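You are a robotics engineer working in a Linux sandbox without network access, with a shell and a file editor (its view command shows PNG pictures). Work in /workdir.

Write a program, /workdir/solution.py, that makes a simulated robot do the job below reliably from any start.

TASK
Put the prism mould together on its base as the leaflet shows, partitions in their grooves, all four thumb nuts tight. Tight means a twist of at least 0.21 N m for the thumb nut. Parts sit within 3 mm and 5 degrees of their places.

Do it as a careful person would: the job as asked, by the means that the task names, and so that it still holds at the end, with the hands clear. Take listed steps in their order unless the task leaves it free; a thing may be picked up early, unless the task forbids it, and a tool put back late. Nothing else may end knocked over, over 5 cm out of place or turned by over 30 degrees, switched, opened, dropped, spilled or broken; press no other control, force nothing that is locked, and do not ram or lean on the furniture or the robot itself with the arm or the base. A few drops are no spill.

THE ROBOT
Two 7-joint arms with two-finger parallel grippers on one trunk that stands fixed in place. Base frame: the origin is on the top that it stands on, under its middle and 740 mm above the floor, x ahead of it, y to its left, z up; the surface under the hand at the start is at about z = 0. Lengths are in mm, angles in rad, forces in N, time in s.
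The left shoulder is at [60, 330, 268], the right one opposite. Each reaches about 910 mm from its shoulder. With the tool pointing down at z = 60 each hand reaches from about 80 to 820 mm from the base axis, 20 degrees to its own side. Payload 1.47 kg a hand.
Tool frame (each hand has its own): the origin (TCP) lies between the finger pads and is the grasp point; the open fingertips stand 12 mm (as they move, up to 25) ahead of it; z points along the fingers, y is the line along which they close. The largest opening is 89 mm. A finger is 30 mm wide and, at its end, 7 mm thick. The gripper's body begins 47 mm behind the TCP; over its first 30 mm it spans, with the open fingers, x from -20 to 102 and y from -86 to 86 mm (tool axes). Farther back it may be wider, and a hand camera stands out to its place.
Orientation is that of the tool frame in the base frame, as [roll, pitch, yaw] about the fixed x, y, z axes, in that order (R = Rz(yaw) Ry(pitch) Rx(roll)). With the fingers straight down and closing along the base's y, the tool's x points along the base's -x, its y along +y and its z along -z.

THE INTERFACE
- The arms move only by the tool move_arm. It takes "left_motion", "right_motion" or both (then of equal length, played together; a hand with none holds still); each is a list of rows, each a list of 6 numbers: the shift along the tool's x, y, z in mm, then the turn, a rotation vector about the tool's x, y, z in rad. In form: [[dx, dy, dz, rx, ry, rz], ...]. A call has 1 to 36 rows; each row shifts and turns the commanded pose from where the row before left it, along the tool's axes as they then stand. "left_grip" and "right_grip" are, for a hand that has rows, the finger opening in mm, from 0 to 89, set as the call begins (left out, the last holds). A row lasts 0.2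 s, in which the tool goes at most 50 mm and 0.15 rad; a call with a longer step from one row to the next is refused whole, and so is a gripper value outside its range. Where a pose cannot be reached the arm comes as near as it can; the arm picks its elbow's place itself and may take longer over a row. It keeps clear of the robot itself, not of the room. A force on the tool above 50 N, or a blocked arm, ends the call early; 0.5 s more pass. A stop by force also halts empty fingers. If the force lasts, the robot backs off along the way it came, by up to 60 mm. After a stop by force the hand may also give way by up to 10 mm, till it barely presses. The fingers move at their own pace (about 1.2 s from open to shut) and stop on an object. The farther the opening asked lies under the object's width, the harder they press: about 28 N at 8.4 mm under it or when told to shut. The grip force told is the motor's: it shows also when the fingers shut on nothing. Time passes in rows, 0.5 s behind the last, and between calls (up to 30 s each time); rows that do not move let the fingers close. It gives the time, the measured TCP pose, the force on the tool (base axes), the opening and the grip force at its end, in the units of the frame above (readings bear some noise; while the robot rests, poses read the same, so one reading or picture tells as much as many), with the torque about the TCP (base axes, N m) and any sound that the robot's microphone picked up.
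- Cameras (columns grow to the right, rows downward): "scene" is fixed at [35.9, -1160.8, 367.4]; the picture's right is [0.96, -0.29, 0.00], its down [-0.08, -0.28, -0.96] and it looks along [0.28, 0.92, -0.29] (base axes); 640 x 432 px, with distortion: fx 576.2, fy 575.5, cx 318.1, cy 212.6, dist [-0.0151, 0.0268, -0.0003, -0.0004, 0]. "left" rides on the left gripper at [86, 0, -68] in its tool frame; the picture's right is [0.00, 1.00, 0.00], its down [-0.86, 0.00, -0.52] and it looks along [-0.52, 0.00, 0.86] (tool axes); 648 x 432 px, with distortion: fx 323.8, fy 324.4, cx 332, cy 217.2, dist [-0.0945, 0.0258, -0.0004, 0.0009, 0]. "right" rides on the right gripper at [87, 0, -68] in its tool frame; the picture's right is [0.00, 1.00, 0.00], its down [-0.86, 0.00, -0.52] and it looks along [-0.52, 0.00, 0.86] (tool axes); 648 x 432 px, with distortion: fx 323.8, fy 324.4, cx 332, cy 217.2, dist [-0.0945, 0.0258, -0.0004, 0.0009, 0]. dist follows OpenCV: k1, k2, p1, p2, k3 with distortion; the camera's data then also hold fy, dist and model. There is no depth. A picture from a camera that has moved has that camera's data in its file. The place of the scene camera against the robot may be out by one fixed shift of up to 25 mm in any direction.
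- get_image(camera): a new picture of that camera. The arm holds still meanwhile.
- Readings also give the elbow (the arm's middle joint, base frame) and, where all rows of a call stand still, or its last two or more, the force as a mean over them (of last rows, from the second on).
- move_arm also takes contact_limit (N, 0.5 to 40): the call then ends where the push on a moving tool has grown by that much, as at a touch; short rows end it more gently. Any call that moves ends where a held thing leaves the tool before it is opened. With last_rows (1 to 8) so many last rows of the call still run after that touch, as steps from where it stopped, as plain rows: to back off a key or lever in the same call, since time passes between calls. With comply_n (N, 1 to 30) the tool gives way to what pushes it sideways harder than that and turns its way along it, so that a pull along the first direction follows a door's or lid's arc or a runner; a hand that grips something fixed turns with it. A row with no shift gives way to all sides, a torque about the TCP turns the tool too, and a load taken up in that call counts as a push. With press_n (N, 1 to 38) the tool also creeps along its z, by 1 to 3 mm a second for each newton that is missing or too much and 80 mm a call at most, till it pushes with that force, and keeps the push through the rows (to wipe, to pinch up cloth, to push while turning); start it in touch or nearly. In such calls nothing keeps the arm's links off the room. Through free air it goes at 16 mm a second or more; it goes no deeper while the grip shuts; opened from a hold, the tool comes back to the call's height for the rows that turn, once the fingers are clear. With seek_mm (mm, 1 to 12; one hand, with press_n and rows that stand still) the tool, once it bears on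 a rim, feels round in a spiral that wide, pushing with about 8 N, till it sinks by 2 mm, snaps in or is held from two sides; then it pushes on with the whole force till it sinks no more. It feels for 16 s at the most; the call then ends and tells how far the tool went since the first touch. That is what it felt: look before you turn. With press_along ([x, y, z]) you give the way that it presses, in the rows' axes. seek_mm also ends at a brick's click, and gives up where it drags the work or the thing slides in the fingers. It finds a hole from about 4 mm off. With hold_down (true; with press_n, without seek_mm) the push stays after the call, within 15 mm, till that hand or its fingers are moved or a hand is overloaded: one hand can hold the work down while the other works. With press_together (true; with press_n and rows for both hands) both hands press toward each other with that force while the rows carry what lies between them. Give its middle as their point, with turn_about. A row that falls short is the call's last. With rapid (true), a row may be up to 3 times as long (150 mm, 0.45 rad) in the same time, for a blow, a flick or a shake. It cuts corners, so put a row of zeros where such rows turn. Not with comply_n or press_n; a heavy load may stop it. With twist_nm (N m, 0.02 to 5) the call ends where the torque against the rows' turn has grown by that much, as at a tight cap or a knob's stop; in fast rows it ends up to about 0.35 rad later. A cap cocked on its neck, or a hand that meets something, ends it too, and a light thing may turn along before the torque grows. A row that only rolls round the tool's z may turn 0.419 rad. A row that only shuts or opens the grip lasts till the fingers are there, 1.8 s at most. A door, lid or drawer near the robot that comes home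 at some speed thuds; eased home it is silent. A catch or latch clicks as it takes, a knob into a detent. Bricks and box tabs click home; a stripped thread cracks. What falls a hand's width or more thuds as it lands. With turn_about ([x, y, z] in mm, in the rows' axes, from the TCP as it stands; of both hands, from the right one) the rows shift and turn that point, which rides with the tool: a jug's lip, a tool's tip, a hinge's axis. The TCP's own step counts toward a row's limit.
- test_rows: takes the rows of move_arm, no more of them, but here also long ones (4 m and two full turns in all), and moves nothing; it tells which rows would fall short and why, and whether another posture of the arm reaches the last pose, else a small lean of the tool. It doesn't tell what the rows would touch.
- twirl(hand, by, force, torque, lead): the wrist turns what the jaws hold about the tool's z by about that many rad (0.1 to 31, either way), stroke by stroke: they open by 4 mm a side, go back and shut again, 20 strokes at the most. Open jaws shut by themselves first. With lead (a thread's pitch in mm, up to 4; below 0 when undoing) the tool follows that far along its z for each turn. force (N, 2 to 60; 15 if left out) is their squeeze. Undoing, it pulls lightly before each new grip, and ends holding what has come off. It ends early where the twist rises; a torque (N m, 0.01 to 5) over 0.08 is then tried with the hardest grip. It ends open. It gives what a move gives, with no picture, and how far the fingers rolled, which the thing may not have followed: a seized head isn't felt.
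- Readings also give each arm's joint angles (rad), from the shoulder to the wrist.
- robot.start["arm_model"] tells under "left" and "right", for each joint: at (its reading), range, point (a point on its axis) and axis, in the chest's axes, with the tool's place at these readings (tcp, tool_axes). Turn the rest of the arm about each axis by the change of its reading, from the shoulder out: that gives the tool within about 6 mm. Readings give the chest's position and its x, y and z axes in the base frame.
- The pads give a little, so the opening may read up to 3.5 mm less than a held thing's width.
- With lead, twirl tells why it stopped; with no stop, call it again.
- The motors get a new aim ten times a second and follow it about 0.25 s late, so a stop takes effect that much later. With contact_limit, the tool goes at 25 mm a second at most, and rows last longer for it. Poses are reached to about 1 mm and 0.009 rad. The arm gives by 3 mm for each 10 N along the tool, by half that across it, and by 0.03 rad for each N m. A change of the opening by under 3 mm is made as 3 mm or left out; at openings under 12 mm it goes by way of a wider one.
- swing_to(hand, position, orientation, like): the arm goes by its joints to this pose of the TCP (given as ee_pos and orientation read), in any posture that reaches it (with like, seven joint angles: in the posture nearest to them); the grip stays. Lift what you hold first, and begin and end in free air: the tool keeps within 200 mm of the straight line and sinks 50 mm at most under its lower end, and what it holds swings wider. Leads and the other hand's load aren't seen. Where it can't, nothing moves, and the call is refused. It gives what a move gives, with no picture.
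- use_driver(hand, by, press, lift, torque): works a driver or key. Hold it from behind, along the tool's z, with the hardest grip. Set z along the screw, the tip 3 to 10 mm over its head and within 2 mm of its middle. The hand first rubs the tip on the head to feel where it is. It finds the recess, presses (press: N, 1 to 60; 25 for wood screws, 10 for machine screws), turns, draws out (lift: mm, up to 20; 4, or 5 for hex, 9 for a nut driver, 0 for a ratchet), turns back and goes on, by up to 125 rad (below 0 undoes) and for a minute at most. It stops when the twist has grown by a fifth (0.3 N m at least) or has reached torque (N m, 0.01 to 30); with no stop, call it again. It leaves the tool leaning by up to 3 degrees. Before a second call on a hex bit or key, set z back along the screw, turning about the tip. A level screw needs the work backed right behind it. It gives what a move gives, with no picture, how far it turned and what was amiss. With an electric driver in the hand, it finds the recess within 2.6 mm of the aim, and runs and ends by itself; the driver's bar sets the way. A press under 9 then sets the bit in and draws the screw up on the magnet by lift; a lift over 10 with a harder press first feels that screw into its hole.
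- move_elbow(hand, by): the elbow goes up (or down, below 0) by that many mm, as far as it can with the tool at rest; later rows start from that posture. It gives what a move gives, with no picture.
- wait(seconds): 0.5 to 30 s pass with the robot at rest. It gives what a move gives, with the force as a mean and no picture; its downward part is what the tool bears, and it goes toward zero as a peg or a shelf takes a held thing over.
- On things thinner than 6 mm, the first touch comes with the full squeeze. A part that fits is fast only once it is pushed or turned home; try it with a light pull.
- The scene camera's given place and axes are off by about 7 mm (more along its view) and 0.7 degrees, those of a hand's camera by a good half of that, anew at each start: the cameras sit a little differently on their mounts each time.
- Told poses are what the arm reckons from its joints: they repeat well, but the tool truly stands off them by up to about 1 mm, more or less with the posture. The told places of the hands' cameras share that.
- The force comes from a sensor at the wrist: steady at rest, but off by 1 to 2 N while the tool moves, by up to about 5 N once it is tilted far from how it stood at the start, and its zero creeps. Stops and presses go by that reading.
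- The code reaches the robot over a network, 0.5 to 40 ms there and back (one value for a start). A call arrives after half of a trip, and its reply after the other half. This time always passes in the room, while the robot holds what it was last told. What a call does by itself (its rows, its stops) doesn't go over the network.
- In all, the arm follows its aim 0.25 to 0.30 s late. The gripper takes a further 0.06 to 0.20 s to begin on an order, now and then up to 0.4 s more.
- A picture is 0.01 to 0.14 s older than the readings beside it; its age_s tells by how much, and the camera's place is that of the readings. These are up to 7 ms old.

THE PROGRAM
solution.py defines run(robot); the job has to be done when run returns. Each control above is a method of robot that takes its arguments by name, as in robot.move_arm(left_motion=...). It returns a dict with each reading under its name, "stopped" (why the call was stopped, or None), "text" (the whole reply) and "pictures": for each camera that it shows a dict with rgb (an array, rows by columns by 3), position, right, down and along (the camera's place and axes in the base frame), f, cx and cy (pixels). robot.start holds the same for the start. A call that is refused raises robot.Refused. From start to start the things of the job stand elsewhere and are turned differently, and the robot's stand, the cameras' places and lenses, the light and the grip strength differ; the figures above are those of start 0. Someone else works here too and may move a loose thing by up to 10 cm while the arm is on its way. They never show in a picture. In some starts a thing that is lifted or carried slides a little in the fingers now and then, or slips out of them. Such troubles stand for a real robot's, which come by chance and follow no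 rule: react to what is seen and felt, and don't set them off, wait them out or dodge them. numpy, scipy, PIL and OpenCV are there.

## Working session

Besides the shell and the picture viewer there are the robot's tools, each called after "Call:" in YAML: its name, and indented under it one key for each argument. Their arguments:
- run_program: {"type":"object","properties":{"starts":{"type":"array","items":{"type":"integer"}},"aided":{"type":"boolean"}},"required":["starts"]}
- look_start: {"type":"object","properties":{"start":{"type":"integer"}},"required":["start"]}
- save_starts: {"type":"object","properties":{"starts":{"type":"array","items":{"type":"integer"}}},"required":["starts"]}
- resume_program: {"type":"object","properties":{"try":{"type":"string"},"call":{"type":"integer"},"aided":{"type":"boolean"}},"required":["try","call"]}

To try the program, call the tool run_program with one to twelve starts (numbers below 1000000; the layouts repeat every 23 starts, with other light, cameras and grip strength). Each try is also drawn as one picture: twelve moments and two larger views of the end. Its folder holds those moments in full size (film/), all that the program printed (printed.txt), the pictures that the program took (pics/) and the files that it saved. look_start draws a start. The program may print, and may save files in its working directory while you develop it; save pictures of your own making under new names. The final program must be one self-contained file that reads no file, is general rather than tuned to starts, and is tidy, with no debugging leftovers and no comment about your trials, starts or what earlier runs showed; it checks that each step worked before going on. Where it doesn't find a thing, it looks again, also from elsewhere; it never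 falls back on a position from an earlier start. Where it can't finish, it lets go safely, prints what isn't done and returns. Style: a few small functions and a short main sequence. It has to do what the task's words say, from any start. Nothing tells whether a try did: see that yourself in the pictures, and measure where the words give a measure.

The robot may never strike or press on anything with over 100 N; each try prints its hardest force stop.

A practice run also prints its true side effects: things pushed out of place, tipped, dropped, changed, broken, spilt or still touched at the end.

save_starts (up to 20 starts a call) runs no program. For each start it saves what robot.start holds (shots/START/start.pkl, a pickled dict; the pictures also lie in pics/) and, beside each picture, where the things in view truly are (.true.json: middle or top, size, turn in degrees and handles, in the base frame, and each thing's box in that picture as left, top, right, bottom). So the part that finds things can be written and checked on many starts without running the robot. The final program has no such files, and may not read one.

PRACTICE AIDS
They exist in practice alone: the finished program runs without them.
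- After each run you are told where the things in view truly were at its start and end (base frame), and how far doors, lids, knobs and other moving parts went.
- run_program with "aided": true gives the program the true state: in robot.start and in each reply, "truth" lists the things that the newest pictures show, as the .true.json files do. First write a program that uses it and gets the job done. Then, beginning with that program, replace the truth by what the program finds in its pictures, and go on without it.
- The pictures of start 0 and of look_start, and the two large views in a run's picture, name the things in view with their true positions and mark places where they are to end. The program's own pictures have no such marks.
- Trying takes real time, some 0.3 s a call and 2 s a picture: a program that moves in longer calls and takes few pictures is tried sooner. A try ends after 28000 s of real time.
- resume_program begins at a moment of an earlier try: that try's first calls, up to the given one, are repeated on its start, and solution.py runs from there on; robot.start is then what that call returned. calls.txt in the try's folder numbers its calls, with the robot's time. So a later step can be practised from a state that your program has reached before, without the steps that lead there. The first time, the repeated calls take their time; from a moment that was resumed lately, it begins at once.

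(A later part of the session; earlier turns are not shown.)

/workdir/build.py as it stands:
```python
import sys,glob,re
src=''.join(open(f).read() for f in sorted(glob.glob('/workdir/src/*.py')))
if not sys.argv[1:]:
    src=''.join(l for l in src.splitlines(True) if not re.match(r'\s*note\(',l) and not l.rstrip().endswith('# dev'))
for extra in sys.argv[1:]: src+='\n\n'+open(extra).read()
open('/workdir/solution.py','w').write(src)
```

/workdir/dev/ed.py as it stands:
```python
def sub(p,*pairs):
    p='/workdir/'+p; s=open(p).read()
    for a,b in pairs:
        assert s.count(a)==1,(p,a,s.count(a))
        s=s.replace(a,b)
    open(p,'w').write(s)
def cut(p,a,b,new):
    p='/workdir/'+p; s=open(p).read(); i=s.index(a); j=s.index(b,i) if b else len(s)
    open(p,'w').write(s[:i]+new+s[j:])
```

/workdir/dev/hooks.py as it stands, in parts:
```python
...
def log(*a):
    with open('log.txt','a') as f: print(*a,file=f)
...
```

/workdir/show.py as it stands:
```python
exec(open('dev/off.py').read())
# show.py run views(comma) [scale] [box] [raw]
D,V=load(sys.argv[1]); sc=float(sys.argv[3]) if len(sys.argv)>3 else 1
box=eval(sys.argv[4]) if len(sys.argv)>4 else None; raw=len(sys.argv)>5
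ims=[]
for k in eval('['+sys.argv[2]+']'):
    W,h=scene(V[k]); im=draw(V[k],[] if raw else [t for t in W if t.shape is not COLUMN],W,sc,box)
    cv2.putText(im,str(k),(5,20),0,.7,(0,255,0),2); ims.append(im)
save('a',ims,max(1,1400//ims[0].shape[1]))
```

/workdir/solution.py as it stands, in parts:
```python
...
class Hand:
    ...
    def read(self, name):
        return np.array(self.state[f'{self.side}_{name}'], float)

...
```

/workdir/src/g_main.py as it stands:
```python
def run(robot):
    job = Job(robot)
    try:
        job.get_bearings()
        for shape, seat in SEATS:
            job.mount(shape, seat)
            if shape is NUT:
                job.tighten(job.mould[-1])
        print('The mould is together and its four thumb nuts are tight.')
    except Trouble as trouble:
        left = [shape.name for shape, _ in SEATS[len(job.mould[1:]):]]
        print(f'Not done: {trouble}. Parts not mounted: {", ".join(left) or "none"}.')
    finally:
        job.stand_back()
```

```bash
cd /workdir && for f in runs/047_*/log.txt; do grep -v "swing" $f | grep -B3 "RECHECK" | grep "EMPTY\|placed\|RECHECK" | cut -c1-110 | awk -v f=$(basename $(dirname $f)) '/EMPTY/{e="EMPTY"} /placed/{p=$0} /RECHECK/{print $4,$NF,e,f,p; e=""}'; done | sort; grep -v "swing\|unwound" runs/047_start447/log.txt | grep -B24 -A16 "TROUBLE the sleeve doesn" | cut -c1-200
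```

```text
end False EMPTY 047_start472 [v13 c45] placed [0.1  0.12 0.21] D[-0.13 -0.88  0.04] r[ 0.3 -0.1  3.6]
end False EMPTY 047_start472 [v20 c83] placed [0.08 0.08 0.15] D[ 0.18  0.01 -0.  ] r[-0.  -0.   1.5]
end False EMPTY 047_start496 [v18 c61] placed [0.16 0.19 0.21] D[ 0.68 -0.31  0.02] r[ 0.1  0.2 -0.7]
end True  047_start231 [v23 c108] placed [0.91 0.61 0.41] D[-0.32 -0.26  0.15] r[ 0.2  0.  -2.3]
end True  047_start416 [v23 c99] placed [0.9  0.49 0.43] D[ 0.5  -0.5   0.16] r[ 0.1  0.7 -2.6]
end True  047_start416 [v36 c157] placed [0.93 0.6  0.36] D[-0.67 -0.44  0.4 ] r[ 0.3 -0.1 -3.2]
end True  047_start447 [v23 c94] placed [0.95 0.59 0.47] D[0.16 0.68 0.02] r[-0.   0.4 -3.3]
end True  047_start447 [v44 c193] placed [0.98 0.59 0.36] D[-0.28 -0.51  0.11] r[ 0.2 -2.1 -0.2]
end True  047_start467 [v23 c101] placed [0.88 0.81 0.41] D[ 0.92 -0.39  0.71] r[ 0.   0.1 -2. ]
end True  047_start498 [v23 c102] placed [0.95 0.67 0.54] D[ 0.18 -0.33  0.45] r[ 0.1 -0.1 -2.1]
end True  047_start498 [v36 c161] placed [0.95 0.64 0.28] D[-0.45 -0.92  0.63] r[-0.1  1.2 -0. ]
hopper False EMPTY 047_start472 [v64 c310] placed [0.2  0.16 0.15] D[-1.58 -0.22  0.24] r[ 1.7 -0.2 -1.4]
hopper False EMPTY 047_start498 [v61 c305] placed [0.22 0.17 0.18] D[-1.6  -0.8  -0.09] r[-0.6  0.  -1. ]
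hopper True  047_start434 [v78 c380] placed [0.8  0.78 0.28] D[-0.6  -0.03  0.49] r[ 0.3  7.2 -4. ]
hopper True  047_start455 [v59 c309] placed [0.93 0.89 0.39] D[-0.12  0.38  1.16] r[-3.   4.4 -4.1]
partition False EMPTY 047_start231 [v42 c231] placed [0.24 0.28 0.22] D[-0.3  -0.05  0.07] r[-0.  -0.6  0. ]
partition False EMPTY 047_start450 [v46 c242] placed [0.25 0.19 0.17] D[0.54 0.05 0.13] r[-0.   0.3 -1.4]
partition False EMPTY 047_start472 [v31 c149] placed [0.11 0.05 0.04] D[0.09 0.06 0.12] r[-0.  -0.1 -0.3]
partition False EMPTY 047_start476 [v55 c261] placed [0.13 0.06 0.07] D[-0.19  0.15  0.11] r[-0.1 -0.3  0.3]
partition False EMPTY 047_start476 [v75 c349] placed [0.26 0.14 0.22] D[-0.04  0.46  0.06] r[-0.1 -0.1  1.9]
partition False EMPTY 047_start484 [v30 c173] placed [0.1  0.09 0.08] D[-0.75 -0.25  0.09] r[ 0.1 -0.2  0.2]
partition False EMPTY 047_start496 [v63 c300] placed [0.15 0.12 0.13] D[ 0.69 -0.08  0.04] r[ 0.   0.6 -0.2]
partition False EMPTY 047_start498 [v39 c171] placed [0.2  0.21 0.21] D[-1.24  0.4   0.11] r[-0.1  0.   0.3]
partition False EMPTY 047_start498 [v54 c268] placed [0.27 0.21 0.23] D[1.   0.19 0.06] r[-0.1 -0.4  1. ]
partition True  047_start434 [v48 c230] placed [0.97 0.94 0.65] D[0.34 1.6  1.27] r[-0.2 -0.9  0.9]
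partition True  047_start434 [v65 c321] placed [0.98 0.64 0.34] D[ 0.29  0.84 -0.35] r[-0.1 -0.9  1.2]
partition True  047_start447 [v65 c308] placed [1.   0.69 0.36] D[-0.17  0.09 -0.04] r[-0.1 -0.7  4.4]
partition True  047_start447 [v78 c369] placed [0.99 0.44 0.37] D[ 0.65  0.6  -0.02] r[-0.   0.9  0.5]
partition True  047_start467 [v52 c275] placed [0.97 0.63 0.33] D[0.1  0.25 0.16] r[ 0.3 -0.1 -0.8]
partition True  047_start472 [v48 c239] placed [0.95 0.36 0.45] D[-0.03  0.83  0.28] r[-0.3  0.6 -0.2]
partition True  047_start472 [v61 c300] placed [0.93 0.63 0.33] D[-0.37  0.14  0.02] r[ 0.2 -0.2 -0.5]
partition True  047_start496 [v60 c290] placed [0.99 0.45 0.23] D[0.53 0.56 0.11] r[-0.1  0.  -0.1]
sleeve False EMPTY 047_start231 [v57 c324] placed [0.27] D[ 0.31 -0.24  0.  ] r[0.  0.1 0. ]
sleeve False EMPTY 047_start416 [v63 c344] placed [0.23] D[ 0.19 -0.33 -0.03] r[ 0.1  0.  -0. ]
sleeve False EMPTY 047_start416 [v70 c383] placed [0.25] D[ 0.06  0.21 -0.02] r[-0.  0. -0.]
sleeve False EMPTY 047_start434 [v80 c387] placed [0.25] D[ 0.27 -1.28 -0.07] r[ 0.1  0.  -0. ]
sleeve False EMPTY 047_start434 [v91 c454] placed [0.22] D[-0.46 -0.07 -0.01] r[ 0.  -0.1 -0. ]
sleeve False EMPTY 047_start447 [v111 c536] placed [0.31] D[-0.23 -0.3  -0.07] r[ 0.  -0.1 -0. ]
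sleeve False EMPTY 047_start447 [v84 c404] placed [0.4] D[ 0.17  0.   -0.02] r[-0.  0. -0.]
sleeve False EMPTY 047_start450 [v68 c366] placed [0.24] D[0.02 0.89 0.01] r[-0.2  0.1 -0. ]
sleeve False EMPTY 047_start472 [v70 c343] placed [0.23] D[-0.16 -0.21 -0.01] r[ 0. -0. -0.]
sleeve False EMPTY 047_start472 [v81 c416] placed [0.18] D[ 0.07  0.22 -0.01] r[-0.  0.  0.]
sleeve False EMPTY 047_start484 [v57 c320] placed [0.27] D[-0.03  0.02 -0.  ] r[-0. -0.  0.]
sleeve False EMPTY 047_start496 [v101 c494] placed [0.25] D[ 0.18  0.27 -0.  ] r[-0.  0.  0.]
sleeve False EMPTY 047_start496 [v108 c533] placed [0.23] D[-0.91  0.16 -0.05] r[-0.  -0.2  0. ]
sleeve False EMPTY 047_start496 [v81 c400] placed [0.28] D[-0.4  -0.05 -0.  ] r[-0.  -0.1  0. ]
sleeve False EMPTY 047_start496 [v87 c432] placed [0.27] D[-0.02  0.04  0.  ] r[ 0. -0.  0.]
sleeve True  047_start416 [v83 c442] placed [0.81] D[-0.3  -0.17  0.06] r[-0.1  0.   0. ]
sleeve True  047_start472 [v107 c541] placed [0.83] D[-0.92 -0.27 -0.04] r[ 0.  -0.2 -0. ]
sleeve True  047_start472 [v94 c478] placed [0.77] D[-0.15 -0.39  0.1 ] r[-0.1 -0.2  0. ]
sleeve True  047_start476 [v120 c558] placed [0.77] D[ 0.08 -0.59  0.08] r[-0.   0.1 -0. ]
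sleeve True  047_start476 [v133 c618] placed [0.7] D[ 0.31 -0.37  0.08] r[-0.   0.1 -0. ]
sleeve True  047_start484 [v54 c309] placed [0.89] D[ 0.61  0.04 -0.04] r[0.  0.1 0. ]
sleeve True  047_start484 [v70 c379] placed [0.84] D[-0.49  0.36 -0.06] r[-0.1 -0.1  0. ]
sleeve True  047_start496 [v98 c484] placed [0.9] D[-0.11 -0.34  0.11] r[ 0.  -0.1 -0. ]
sleeve True  047_start498 [v95 c477] placed [0.87] D[-0.47 -0.24  0.11] r[-0. -0. -0.]
thumb False EMPTY 047_start231 [v71 c422] placed [0.15] D[0.14 0.32 0.01] r[-0.  0.  0.]
thumb False EMPTY 047_start231 [v87 c601] placed [0.24] D[0.9  0.32 0.09] r[-0.   0.1 -0. ]
thumb False EMPTY 047_start231 [v95 c750] placed [0.21] D[-0.47  0.28 -0.06] r[-0.1 -0.1 -0. ]
thumb False EMPTY 047_start455 [v83 c584] placed [0.17] D[-1.16 -0.17  0.04] r[ 0.  -0.1 -0. ]
thumb False EMPTY 047_start467 [v74 c425] placed [0.18] D[-0.23  0.61  0.05] r[-0.1 -0.   0. ]
thumb False EMPTY 047_start467 [v82 c580] placed [0.17] D[-0.35 -0.6   0.06] r[ 0.1 -0.   0. ]
thumb False EMPTY 047_start472 [v123 c725] placed [0.2] D[-0.4  -0.65  0.02] r[ 0.1 -0.1 -0. ]
thumb False EMPTY 047_start476 [v139 c652] placed [0.16] D[0.17 0.2  0.02] r[-0.  0.  0.]
thumb False EMPTY 047_start476 [v147 c805] placed [0.15] D[0.12 0.04 0.02] r[-0. -0.  0.]
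thumb False EMPTY 047_start484 [v80 c443] placed [0.17] D[0.15 0.3  0.02] r[ 0.  0. -0.]
thumb False EMPTY 047_start496 [v126 c616] placed [0.25] D[-0.08 -0.13  0.08] r[-0.  0.  0.]
thumb False EMPTY 047_start496 [v139 c899] placed [0.22] D[-1.46  0.19 -0.  ] r[-0.1 -0.2 -0. ]
thumb False EMPTY 047_start496 [v147 c1041] placed [0.15] D[ 0.35 -0.58  0.05] r[ 0.1  0.  -0. ]
thumb True  047_start231 [v108 c814] placed [0.88] D[1.17 1.19 0.44] r[-0.2 -0.1  0. ]
thumb True  047_start231 [v83 c476] placed [0.96] D[-0.16  0.58  0.1 ] r[-0.   0.1  0. ]
thumb True  047_start416 [v136 c1048] placed [0.87] D[ 0.41 -0.22  0.34] r[-0.1 -0.1  0. ]
thumb True  047_start434 [v123 c610] placed [0.82] D[-0.17  0.69  0.15] r[-0.1  0.   0. ]
thumb True  047_start434 [v142 c923] placed [0.85] D[0.45 0.46 0.59] r[-0.2 -0.   0. ]
thumb True  047_start450 [v97 c637] placed [0.87] D[0.19 0.31 0.34] r[-0.2  0.1  0. ]
thumb True  047_start455 [v101 c781] placed [0.68] D[-0.26  1.1   0.27] r[-0.2  0.1  0. ]
thumb True  047_start472 [v119 c598] placed [0.86] D[-0.66  0.46  0.11] r[-0.1  0.  -0. ]
#### snapshot 10 call 527 clock 768.8
[v108 c527] EMPTY check
[v111 c536] mould 0.91 D[ 0.5  -0.4   0.29] r[-0.6  0.1 -0.1]
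[v111 c536] placed [0.31] D[-0.23 -0.3  -0.07] r[ 0.  -0.1 -0. ]
[v111 c536] RECHECK sleeve 3 False
[v111 c540] trip sleeve [ 552. -603.   -2.] [ 396. -273.   60.] lean 0.25 cost 27.85
[v112 c542] hover 0.96 D[-0.72 -1.4  -0.09] r[ 0.  -0.3 -0.2]
[v112 c545] gripped 17.60 28.1 [-0.2  0.3  0.2] D[ 0.73  0.2  -0.17] r[-2.4  2.4  1.9]
[v113 c547] held 0.78 D[-0.49  0.21 -0.1 ] r[-2.4  2.4  1.9] 0.31 17.60
[v114 c551] slide [np.float32(0.71), np.float32(0.31), np.float32(0.31), np.float32(0.24), np.float32(0.16)] D[-0.01 -0.04  0.29] r[-0.  0. -0.]
[v114 c551] mould 0.83 D[-0.42  0.41 -0.39] r[-0.1  0.2 -1.3]
[v114 c553] aimed D[0.22 0.06 0.29] r[ 0.6 -3.3 -1.5] [-0.3  0.3  0. ] [-0.06  0.01 -0.02]
[v114 c556] level 2.50 False D[ 0.72 -0.17  1.39] r[ 0.1  0.7 -3.4] 4.40 [-1.9 -0.8  4.4] [-0.18  0.1  -0.01]
[v114 c562] felt [-0.22 -0.29 26.63] [-0.6  0.6  0. ] [-0.11 -0.05  0.01]
[v114 c564] felt [ 0.28 -0.49 26.53] [-1.   0.2  0.2] [-0.12 -0.04  0.02]
[v114 c566] felt [ 0.18 -0.49 26.13] [-0.8  0.3 -0.1] [-0.12 -0.02  0.  ]
[v115 c568] slide [np.float32(0.63), np.float32(0.24), np.float32(0.2), np.float32(0.26), np.float32(0.09)] D[-0.    0.02  0.97] r[0. 0. 0.]
[v116 c570] slide [np.float32(0.54), np.float32(0.52), np.float32(0.22), np.float32(0.29), np.float32(0.12)] D[0.01 0.   0.32] r[-0.  0.  0.]
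[v116 c570] mould 0.84 D[-0.19 -0.01 -0.05] r[-0.1  0.2  0.1]
[v116 c571] aimed D[-0.26 -0.37 -0.36] r[8.1 0.5 0.4] [-0.5  0.8 -0.2] [-0.14 -0.02  0.01]
[v116 c578] felt [-0.1  -0.34 26.08] [-0.5  0.4  0. ] [-0.1  -0.01  0.  ]
[v116 c580] felt [ 0.2  -0.54 26.08] [-0.9  0.2  0.1] [-0.09 -0.01 -0.01]
[v116 c582] felt [ 0.1  -0.74 25.28] [-0.9  0.3 -0.2] [-0.12 -0.05 -0.01]
[v117 c584] slide [np.float32(0.6), np.float32(0.48), np.float32(0.35), np.float32(0.29), np.float32(0.11)] D[-0.01 -0.01 -0.55] r[-0.  0. -0.]
[v118 c585] TROUBLE the sleeve doesn't go into its place [ 399. -270.  119.] 854.40 
[v124 c614] find mould [np.float32(0.93), np.float32(0.93)] D[ 0.92 -0.49  0.  ] r[ 0.6 -0.8  1.5]
[v124 c614] stock [('lea', 476, -361), ('sle', 554, -602, -1, array([-0.,  0.,  1.])), ('thu', 144, -557), ('thu', 195, -528), ('thu', 69, -592), ('thu', 82, -673)]
[v124 c614] stock [('lea', 476, -361), ('sle', 554, -602, -1, array([-0.,  0.,  1.])), ('thu', 144, -557), ('thu', 195, -528), ('thu', 69, -592), ('thu', 82, -673)]
[v124 c618] trip sleeve [ 554. -602.   -1.] [ 397. -273.   59.] lean 0.25 cost 29.09
[v125 c620] hover 0.89 D[-1.28  1.41 -0.11] r[-0.  -0.3  1.5]
[v125 c623] gripped 16.40 28.2 [-0.1  0.6  0. ] D[-0.63  0.58  0.12] r[-0.2  2.4  1.6]
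[v126 c625] held 0.60 D[-0.23  0.44 -0.01] r[-0.2  2.4  1.6] 0.45 16.40
[v127 c629] slide [np.float32(0.64), np.float32(0.24), np.float32(0.21), np.float32(0.22), np.float32(0.16)] D[-0.   -0.04 -0.03] r[-0.  0. -0.]
[v127 c629] mould 0.84 D[-0.5   0.79 -0.21] r[-0.1  0.3 -2.1]
[v127 c631] aimed D[-0.11  0.07  0.  ] r[-3.6  5.8 -2.7] [-0.4  0.9 -0.5] [-0.16  0.    0.01]
[v127 c638] felt [0.3  0.23 0.87] [-0.8  0.1  0.9] [-0.09 -0.01 -0.01]
[v128 c642] mould 0.87 D[-0.46 -0.04  0.11] r[-0.1  0.3  0.4]
[v128 c642] placed [0.9] D[ 0.1  -0.37 -0.  ] r[ 0. -0.  0.]
#### snapshot 11 call 643 clock 938.1
[v128 c646] trip thumb nut [ 195. -528.   -1.] [ 224. -274.   92.] lean 0.20 cost 18.71
[v129 c648] hover 0.96 D[ 0.65  0.97 -0.13] r[-0.1 -0.   0. ]
```

```bash
cd /workdir && python3 show.py 047_start447 113,114,115,116,117,127 2.5 "(240,190,420,390)" raw; python3 - <<'E'
import glob,re
for f in sorted(glob.glob('/workdir/runs/0[2-9]*_start*/log.txt')):
    seat=None; out=[]
    for l in open(f):
        m=re.match(r'#### snapshot (\d+)',l)
        if m: seat=int(m.group(1))
        m=re.match(r'\[v(\d+) c(\d+)\] felt \[(.*?)\]',l)
        if m and seat is not None and 7<=seat<=10 and float(m.group(3).split()[2])>3: out.append((seat,m.group(1),float(m.group(3).split()[2])))
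    if out: print(f.split('/')[3],out[:9])
E
```

```text
027_start19 [(9, '63', 8.83)]
027_start3 [(7, '50', 21.16)]
032_start101 [(8, '45', 5.83)]
035_start220 [(10, '104', 12.4), (10, '104', 4.9), (10, '104', 4.9)]
036_start210 [(9, '101', 27.47), (9, '101', 23.87), (9, '101', 23.67), (9, '103', 32.94), (9, '103', 32.94), (9, '103', 33.24)]
036_start218 [(9, '62', 21.22)]
039_start232 [(7, '50', 9.4)]
046_start472 [(9, '90', 26.59), (9, '90', 26.59), (9, '90', 26.49), (9, '92', 27.13), (9, '92', 27.13), (9, '92', 27.13)]
046_start481 [(8, '45', 21.09)]
047_start447 [(10, '114', 26.63), (10, '114', 26.53), (10, '114', 26.13), (10, '116', 26.08), (10, '116', 26.08), (10, '116', 25.28)]
```

View /workdir/v/a.png

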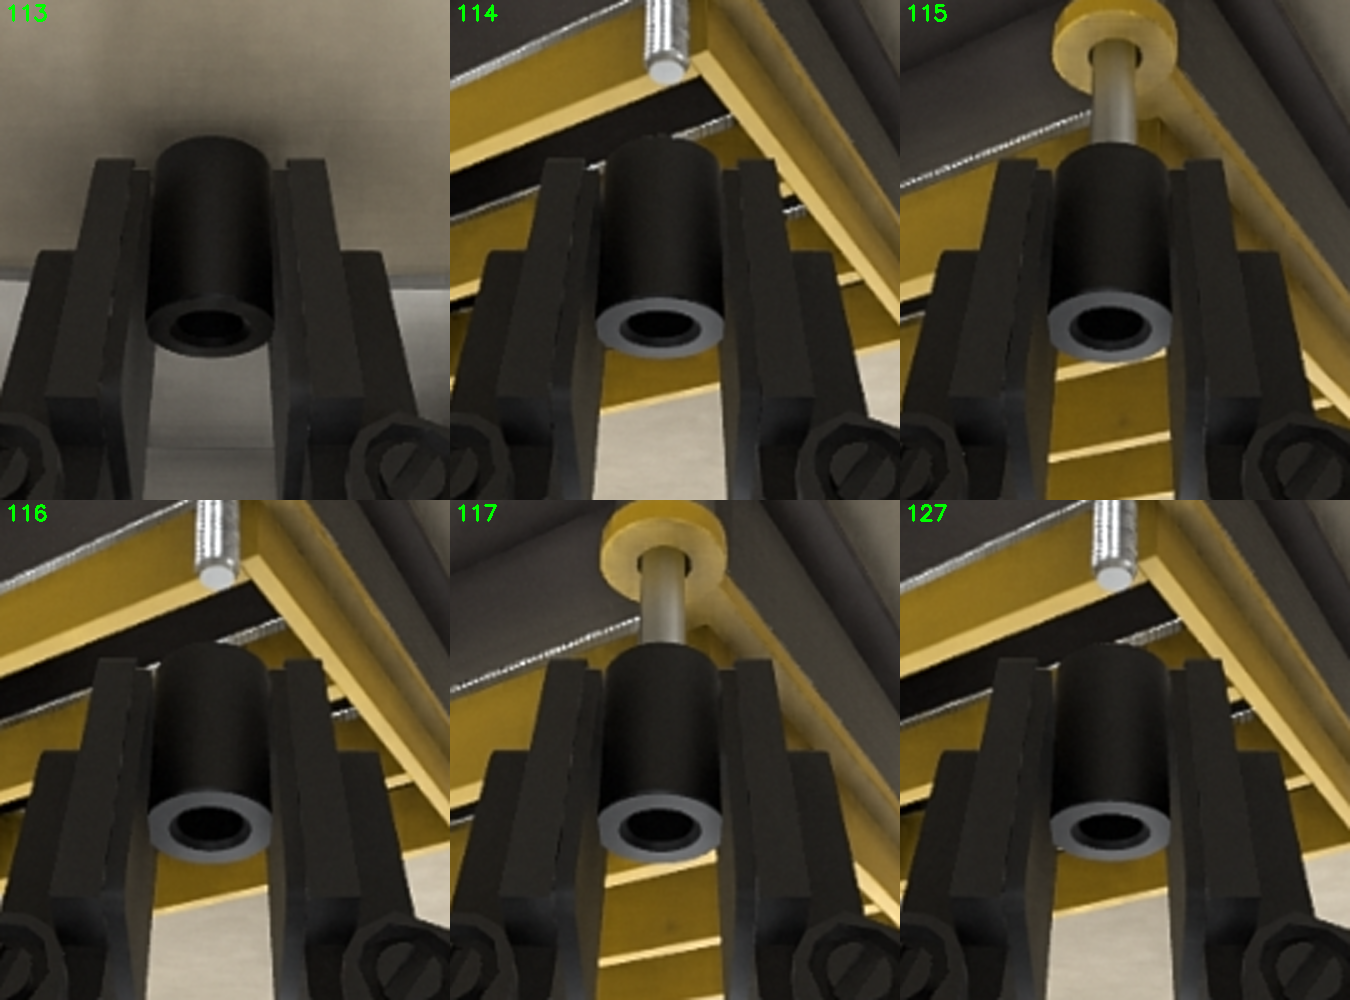

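```bash
cd /workdir && cp -r src old/src_047 && python3 build.py && cat src/a_geometry.py src/d_arm.py && awk 'length>120{print FILENAME": "FNR": "length}' solution.py; grep -n "note(\|# dev\|SHARE\|open(\|pickle\|truth" solution.py; python3 -m pyflakes solution.py 2>&1 | head; wc solution.py
```

```text
"""Puts the prism mould together: end plates, partitions, hopper, sleeves and thumb nuts."""
import collections
import contextlib
import functools
import itertools

import cv2
import numpy as np
from scipy.sparse.csgraph import shortest_path
from scipy.spatial import cKDTree
from scipy.spatial.transform import Rotation

# ---------------------------------------------------------------- geometry (mm, rad)

inv, norm = np.linalg.inv, np.linalg.norm
X, Y, Z = np.eye(3)
ALL_ROUND = np.arange(12) * np.pi / 6
RANDOM = np.random.default_rng(0)


def pose(place=(0, 0, 0), turn=(0, 0, 0)):
    """The 4 x 4 pose at a place, turned by a rotation vector."""
    T = np.eye(4)
    T[:3, :3] = Rotation.from_rotvec(turn).as_matrix()
    T[:3, 3] = place
    return T


def apply(T, points):
    return points @ T[:3, :3].T + T[:3, 3]


def turn_of(T):
    return Rotation.from_matrix(T[:3, :3]).as_rotvec()


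def wrapped(angle):
    return (angle + np.pi) % (2 * np.pi) - np.pi


def cheapest(options):
    return sorted(options, key=lambda option: option[0])


def steps(a, b, spacing):
    """Points from a to b, both included, at most `spacing` apart."""
    return np.linspace(a, b, int(np.ceil(norm(np.subtract(b, a)) / spacing)) + 1)


class Box:
    def __init__(self, xs, ys, zs):
        self.lo, self.hi = np.sort([xs, ys, zs]).T.astype(float)

    def distance(self, points):
        d = np.maximum(self.lo - points, points - self.hi)
        return norm(np.maximum(d, 0), axis=-1) + np.minimum(d.max(-1), 0)

    def crossed(self, points, rays):
        """Which of the stretches from the points along the rays pass through the solid."""
        rays = np.where(np.abs(rays) < 1e-9, 1e-9, rays)
        a, b = (self.lo - points) / rays, (self.hi - points) / rays
        return np.minimum(a, b).max(1).clip(0) < np.maximum(a, b).min(1).clip(None, 1)

    def edges(self, eye, spacing):
        """Points on the edges, each with the edge's direction."""
        for k, (i, j) in enumerate(((1, 2), (0, 2), (0, 1))):
            for a, b in itertools.product((self.lo, self.hi), repeat=2):
                n = max(1, round((self.hi[k] - self.lo[k]) / spacing))
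                p = np.zeros((n, 3))
                p[:, k] = self.lo[k] + (self.hi[k] - self.lo[k]) * (np.arange(n) + 0.5) / n
                p[:, i], p[:, j] = a[i], b[j]
                yield np.c_[p, np.tile(np.eye(3)[k], (n, 1))]


class Board:
    """A thin board that leans back, with the middle of its lower edge near the origin."""

    def __init__(self, width, height, slope):
        self.box, self.stance = Box((-width / 2, width / 2), (0, height), (-3, 0)), pose(5 * Z, slope * X)
        self.face = apply(self.stance, np.mgrid[-width / 2:width / 2:30j, 0:height:22j, :1].reshape(3, -1).T)
        self.lo, self.hi = self.face.min(0) - 3, self.face.max(0) + 3

    def distance(self, points):
        return self.box.distance(apply(inv(self.stance), points))

    def crossed(self, points, rays):
        return self.box.crossed(apply(inv(self.stance), points), rays @ self.stance[:3, :3])

    def edges(self, eye, spacing):
        for e in self.box.edges(eye, 2 * spacing):
            yield np.c_[apply(self.stance, e[:, :3]), e[:, 3:] @ self.stance[:3, :3].T]


class Tube:
    """An upright cylinder with a bore."""

    def __init__(self, x, y, radius, zs, bore=0.0):
        self.middle, self.radius, self.bore = np.array([x, y, 0.0]), radius, bore
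        self.lo, self.hi = np.array([x - radius, y - radius, zs[0]]), np.array([x + radius, y + radius, zs[1]])

    def distance(self, points):
        r, z = norm((points - self.middle)[..., :2], axis=-1), points[..., 2]
        d = np.stack([np.maximum(r - self.radius, self.bore - r), np.maximum(self.lo[2] - z, z - self.hi[2])], -1)
        return norm(np.maximum(d, 0), axis=-1) + np.minimum(d.max(-1), 0)

    def crossed(self, points, rays):
        rays = np.where(np.abs(rays) < 1e-9, 1e-9, rays)
        a, b = (self.lo[2] - points[:, 2]) / rays[:, 2], (self.hi[2] - points[:, 2]) / rays[:, 2]
        first, last = np.minimum(a, b).clip(0), np.maximum(a, b).clip(None, 1)
        p, d = (points - self.middle)[:, :2], rays[:, :2]
        nearest = np.clip(-(p * d).sum(1) / (d * d).sum(1), first, last)
        off = [norm(p + t[:, None] * d, axis=1) for t in (nearest, first, last)]
        return (first < last) & (off[0] < self.radius) & (np.maximum(off[1], off[2]) > self.bore + 0.05)

    def edges(self, eye, spacing):
        for r, z in itertools.product({self.radius, self.bore} - {0}, (self.lo[2], self.hi[2])):
            a = np.linspace(0, 2 * np.pi, max(12, int(9 * r / spacing)), endpoint=False)
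            yield np.c_[self.middle[:2] + r * np.c_[np.cos(a), np.sin(a)], z + 0 * a, -np.sin(a), np.cos(a), 0 * a]
        x, y, _ = eye - self.middle
        if np.hypot(x, y) > 2 * self.radius:
            z = steps(self.lo[2] + 1.5, self.hi[2] - 1.5, spacing)[:, None]
            for a in np.arctan2(y, x) + np.array([-1, 1]) * np.arccos(self.radius / np.hypot(x, y)):
                yield np.c_[self.middle + self.radius * np.array([np.cos(a), np.sin(a), 0]) + z * Z, 0 * z + Z]


# ---------------------------------------------------------------- the arm's kinematics

def segment_distance(points, a, b):
    along = np.clip(((points - a) * (b - a)).sum(-1) / ((b - a) ** 2).sum(-1), 0, 1)
    return norm(points - a - along[..., None] * (b - a), axis=-1)


class Arm:
    """The joints of one arm; every method takes many postures (rows of joint angles) at once."""

    def __init__(self, start, side):
        model, chest = start['arm_model'][side], np.eye(4)
        chest[:3, :3], chest[:3, 3] = np.transpose(start['chest axes']), start['chest position']
        self.zero, (self.low, self.high) = np.array(model['at']), np.transpose(model['range'])
        self.points = apply(chest, np.array(model['point']))
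        self.axes = np.array(model['axis']) @ chest[:3, :3].T
        self.axes /= norm(self.axes, axis=1)[:, None]
        self.tool = chest @ pose(model['tcp'], Rotation.from_matrix(np.transpose(model['tool_axes'])).as_rotvec())
        self.shoulder, self.foot = self.points[1], self.points[1] * (1, 1, 0)

    def forward(self, q):
        """The tool's poses, and a point on each joint's axis with that axis."""
        T, points, axes = np.tile(np.eye(4), (len(q), 1, 1)), [], []
        for point, axis, angle in zip(self.points, self.axes, (q - self.zero).T):
            points.append(T[:, :3, :3] @ point + T[:, :3, 3])
            axes.append(T[:, :3, :3] @ axis)
            joint = np.tile(np.eye(4), (len(q), 1, 1))
            joint[:, :3, :3] = Rotation.from_rotvec(angle[:, None] * axis).as_matrix()
            joint[:, :3, 3] = point - joint[:, :3, :3] @ point
            T = T @ joint
        return T @ self.tool, np.stack(points, 1), np.stack(axes, 1)

    def jacobian(self, q):
        """The tool's poses, and how each joint moves the tool."""
        T, points, axes = self.forward(q)
        return T, np.concatenate([np.cross(axes, T[:, None, :3, 3] - points) / 300, axes], 2)

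    def solve(self, q, goals, rounds):
        """Brings the tool to the goals by the least joint motion, as the robot does; tells where that worked."""
        for _ in range(rounds):
            T, J = self.jacobian(q)
            turn = Rotation.from_matrix(goals[:, :3, :3] @ T[:, :3, :3].transpose(0, 2, 1)).as_rotvec()
            error = np.c_[(goals - T)[:, :3, 3] / 300, turn]
            change = (J @ np.linalg.solve(J.transpose(0, 2, 1) @ J + 1e-4 * np.eye(6), error[..., None]))[..., 0]
            q = q + change / np.maximum(1, 2 * np.abs(change).max(1))[:, None]
        return q, norm(error, axis=1) < 0.004

    def postures(self, goals, tries):
        """Many postures with the elbow up for each goal: the postures, and the goal that each belongs to."""
        which = np.arange(max(tries, 24 * len(goals))) % len(goals)
        q = RANDOM.uniform(self.low, self.high, (len(which), 7))
        q[:, 1], q[:, 3] = 0.4 * q[:, 1], 1.2 + 0.5 * q[:, 3]
        q, reached = self.solve(q, np.array(goals)[which], 24)
        middle = (self.low + self.high) / 2
        q = wrapped(q - middle) + middle
        _, shoulder, _, elbow, _, wrist, _ = self.forward(q)[1][..., 2].T
        good = reached & (self.slack(q) > 0.05) & (elbow > np.minimum(shoulder, (shoulder + wrist) / 2) + 40)
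        return q[good], which[good]

    def slack(self, q):
        """How far the joints are from their ends."""
        return np.minimum(q - self.low, self.high - q).min(1)

    def agility(self, q):
        """How far the arm is from a singular posture, near which its joints turn unforeseeably."""
        return np.linalg.svd(self.jacobian(q)[1], compute_uv=False)[:, -1]

    def clearance(self, q, opening, load, tall):
        """How far the arm keeps from its own links, the trunk's post and the tall things' points."""
        T, points, axes = self.forward(q)
        balls = [(0, 0, z, 49) for z in (-250, -210, -170)] + [(92, 0, -75, 25), (-45, 0, -115, 16)]
        for s in (-1, 1):
            balls += [(0, 15 * s, -125, 53), (0, 15 * s, -85, 53), (0, s * opening / 2, 5, 24),
                      (0, s * (opening / 2 + 20), -45, 24)]
        balls = np.array(balls + [(*p, 10) for p in load])
        forearm = np.stack([points[:, 3] + s * (points[:, 5] - points[:, 3]) for s in (1, 0.8, 0.55, 0.3, 0)], 1)
        centres = np.concatenate([balls[:, :3] @ T[:, :3, :3].transpose(0, 2, 1) + T[:, None, :3, 3], forearm], 1)
        radii = np.r_[balls[:, 3], 50, 60, 60, 70, 80]
        side, upper, neck = axes[:, 1:2], axes[:, 2:3], 0.45 * self.foot + 0.55 * self.shoulder
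        links = [(self.foot, neck, 61), (neck, self.shoulder - 11 * side, 58),
                 (self.shoulder - 11 * side, self.shoulder + 57 * side, 58),
                 (self.shoulder + 57 * side, self.shoulder + 29 * side + 150 * upper, 50)]
        gaps = [(segment_distance(centres, a, b) - radii - r)[:, :-4].min(1) for a, b, r in links]
        gaps.append((norm(centres[..., :2], axis=-1) - radii - 65).min(1))
        if len(tall):
            arm = [0, 1, 2, -5, -4, -3, -2, -1]
            gaps.append((cKDTree(tall).query(centres[:, arm], distance_upper_bound=200)[0] - radii[arm] - 10).min(1))
        return np.min(gaps, 0)
python3.13: No module named pyflakes
 1682 10801 84880 solution.py
```

```bash
cd /workdir && python3 - <<'E'
exec(open('dev/ed.py').read())
sub('src/g_main.py',('except Trouble as trouble:','except (Trouble, robot.Refused) as trouble:'))
E
python3 build.py && python3 -c "import solution" && cp solution.py old/solution_048.py && tail -18 solution.py; rm -f runs/046_*/views.pkl
```

```text
                return
        print('The hands could not be drawn back all the way.')


def run(robot):
    job = Job(robot)
    try:
        job.get_bearings()
        for shape, seat in SEATS:
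            job.mount(shape, seat)
            if shape is NUT:
                job.tighten(job.mould[-1])
        print('The mould is together and its four thumb nuts are tight.')
    except (Trouble, robot.Refused) as trouble:
        left = [shape.name for shape, _ in SEATS[len(job.mould[1:]):]]
        print(f'Not done: {trouble}. Parts not mounted: {", ".join(left) or "none"}.')
    finally:
        job.stand_back()
```

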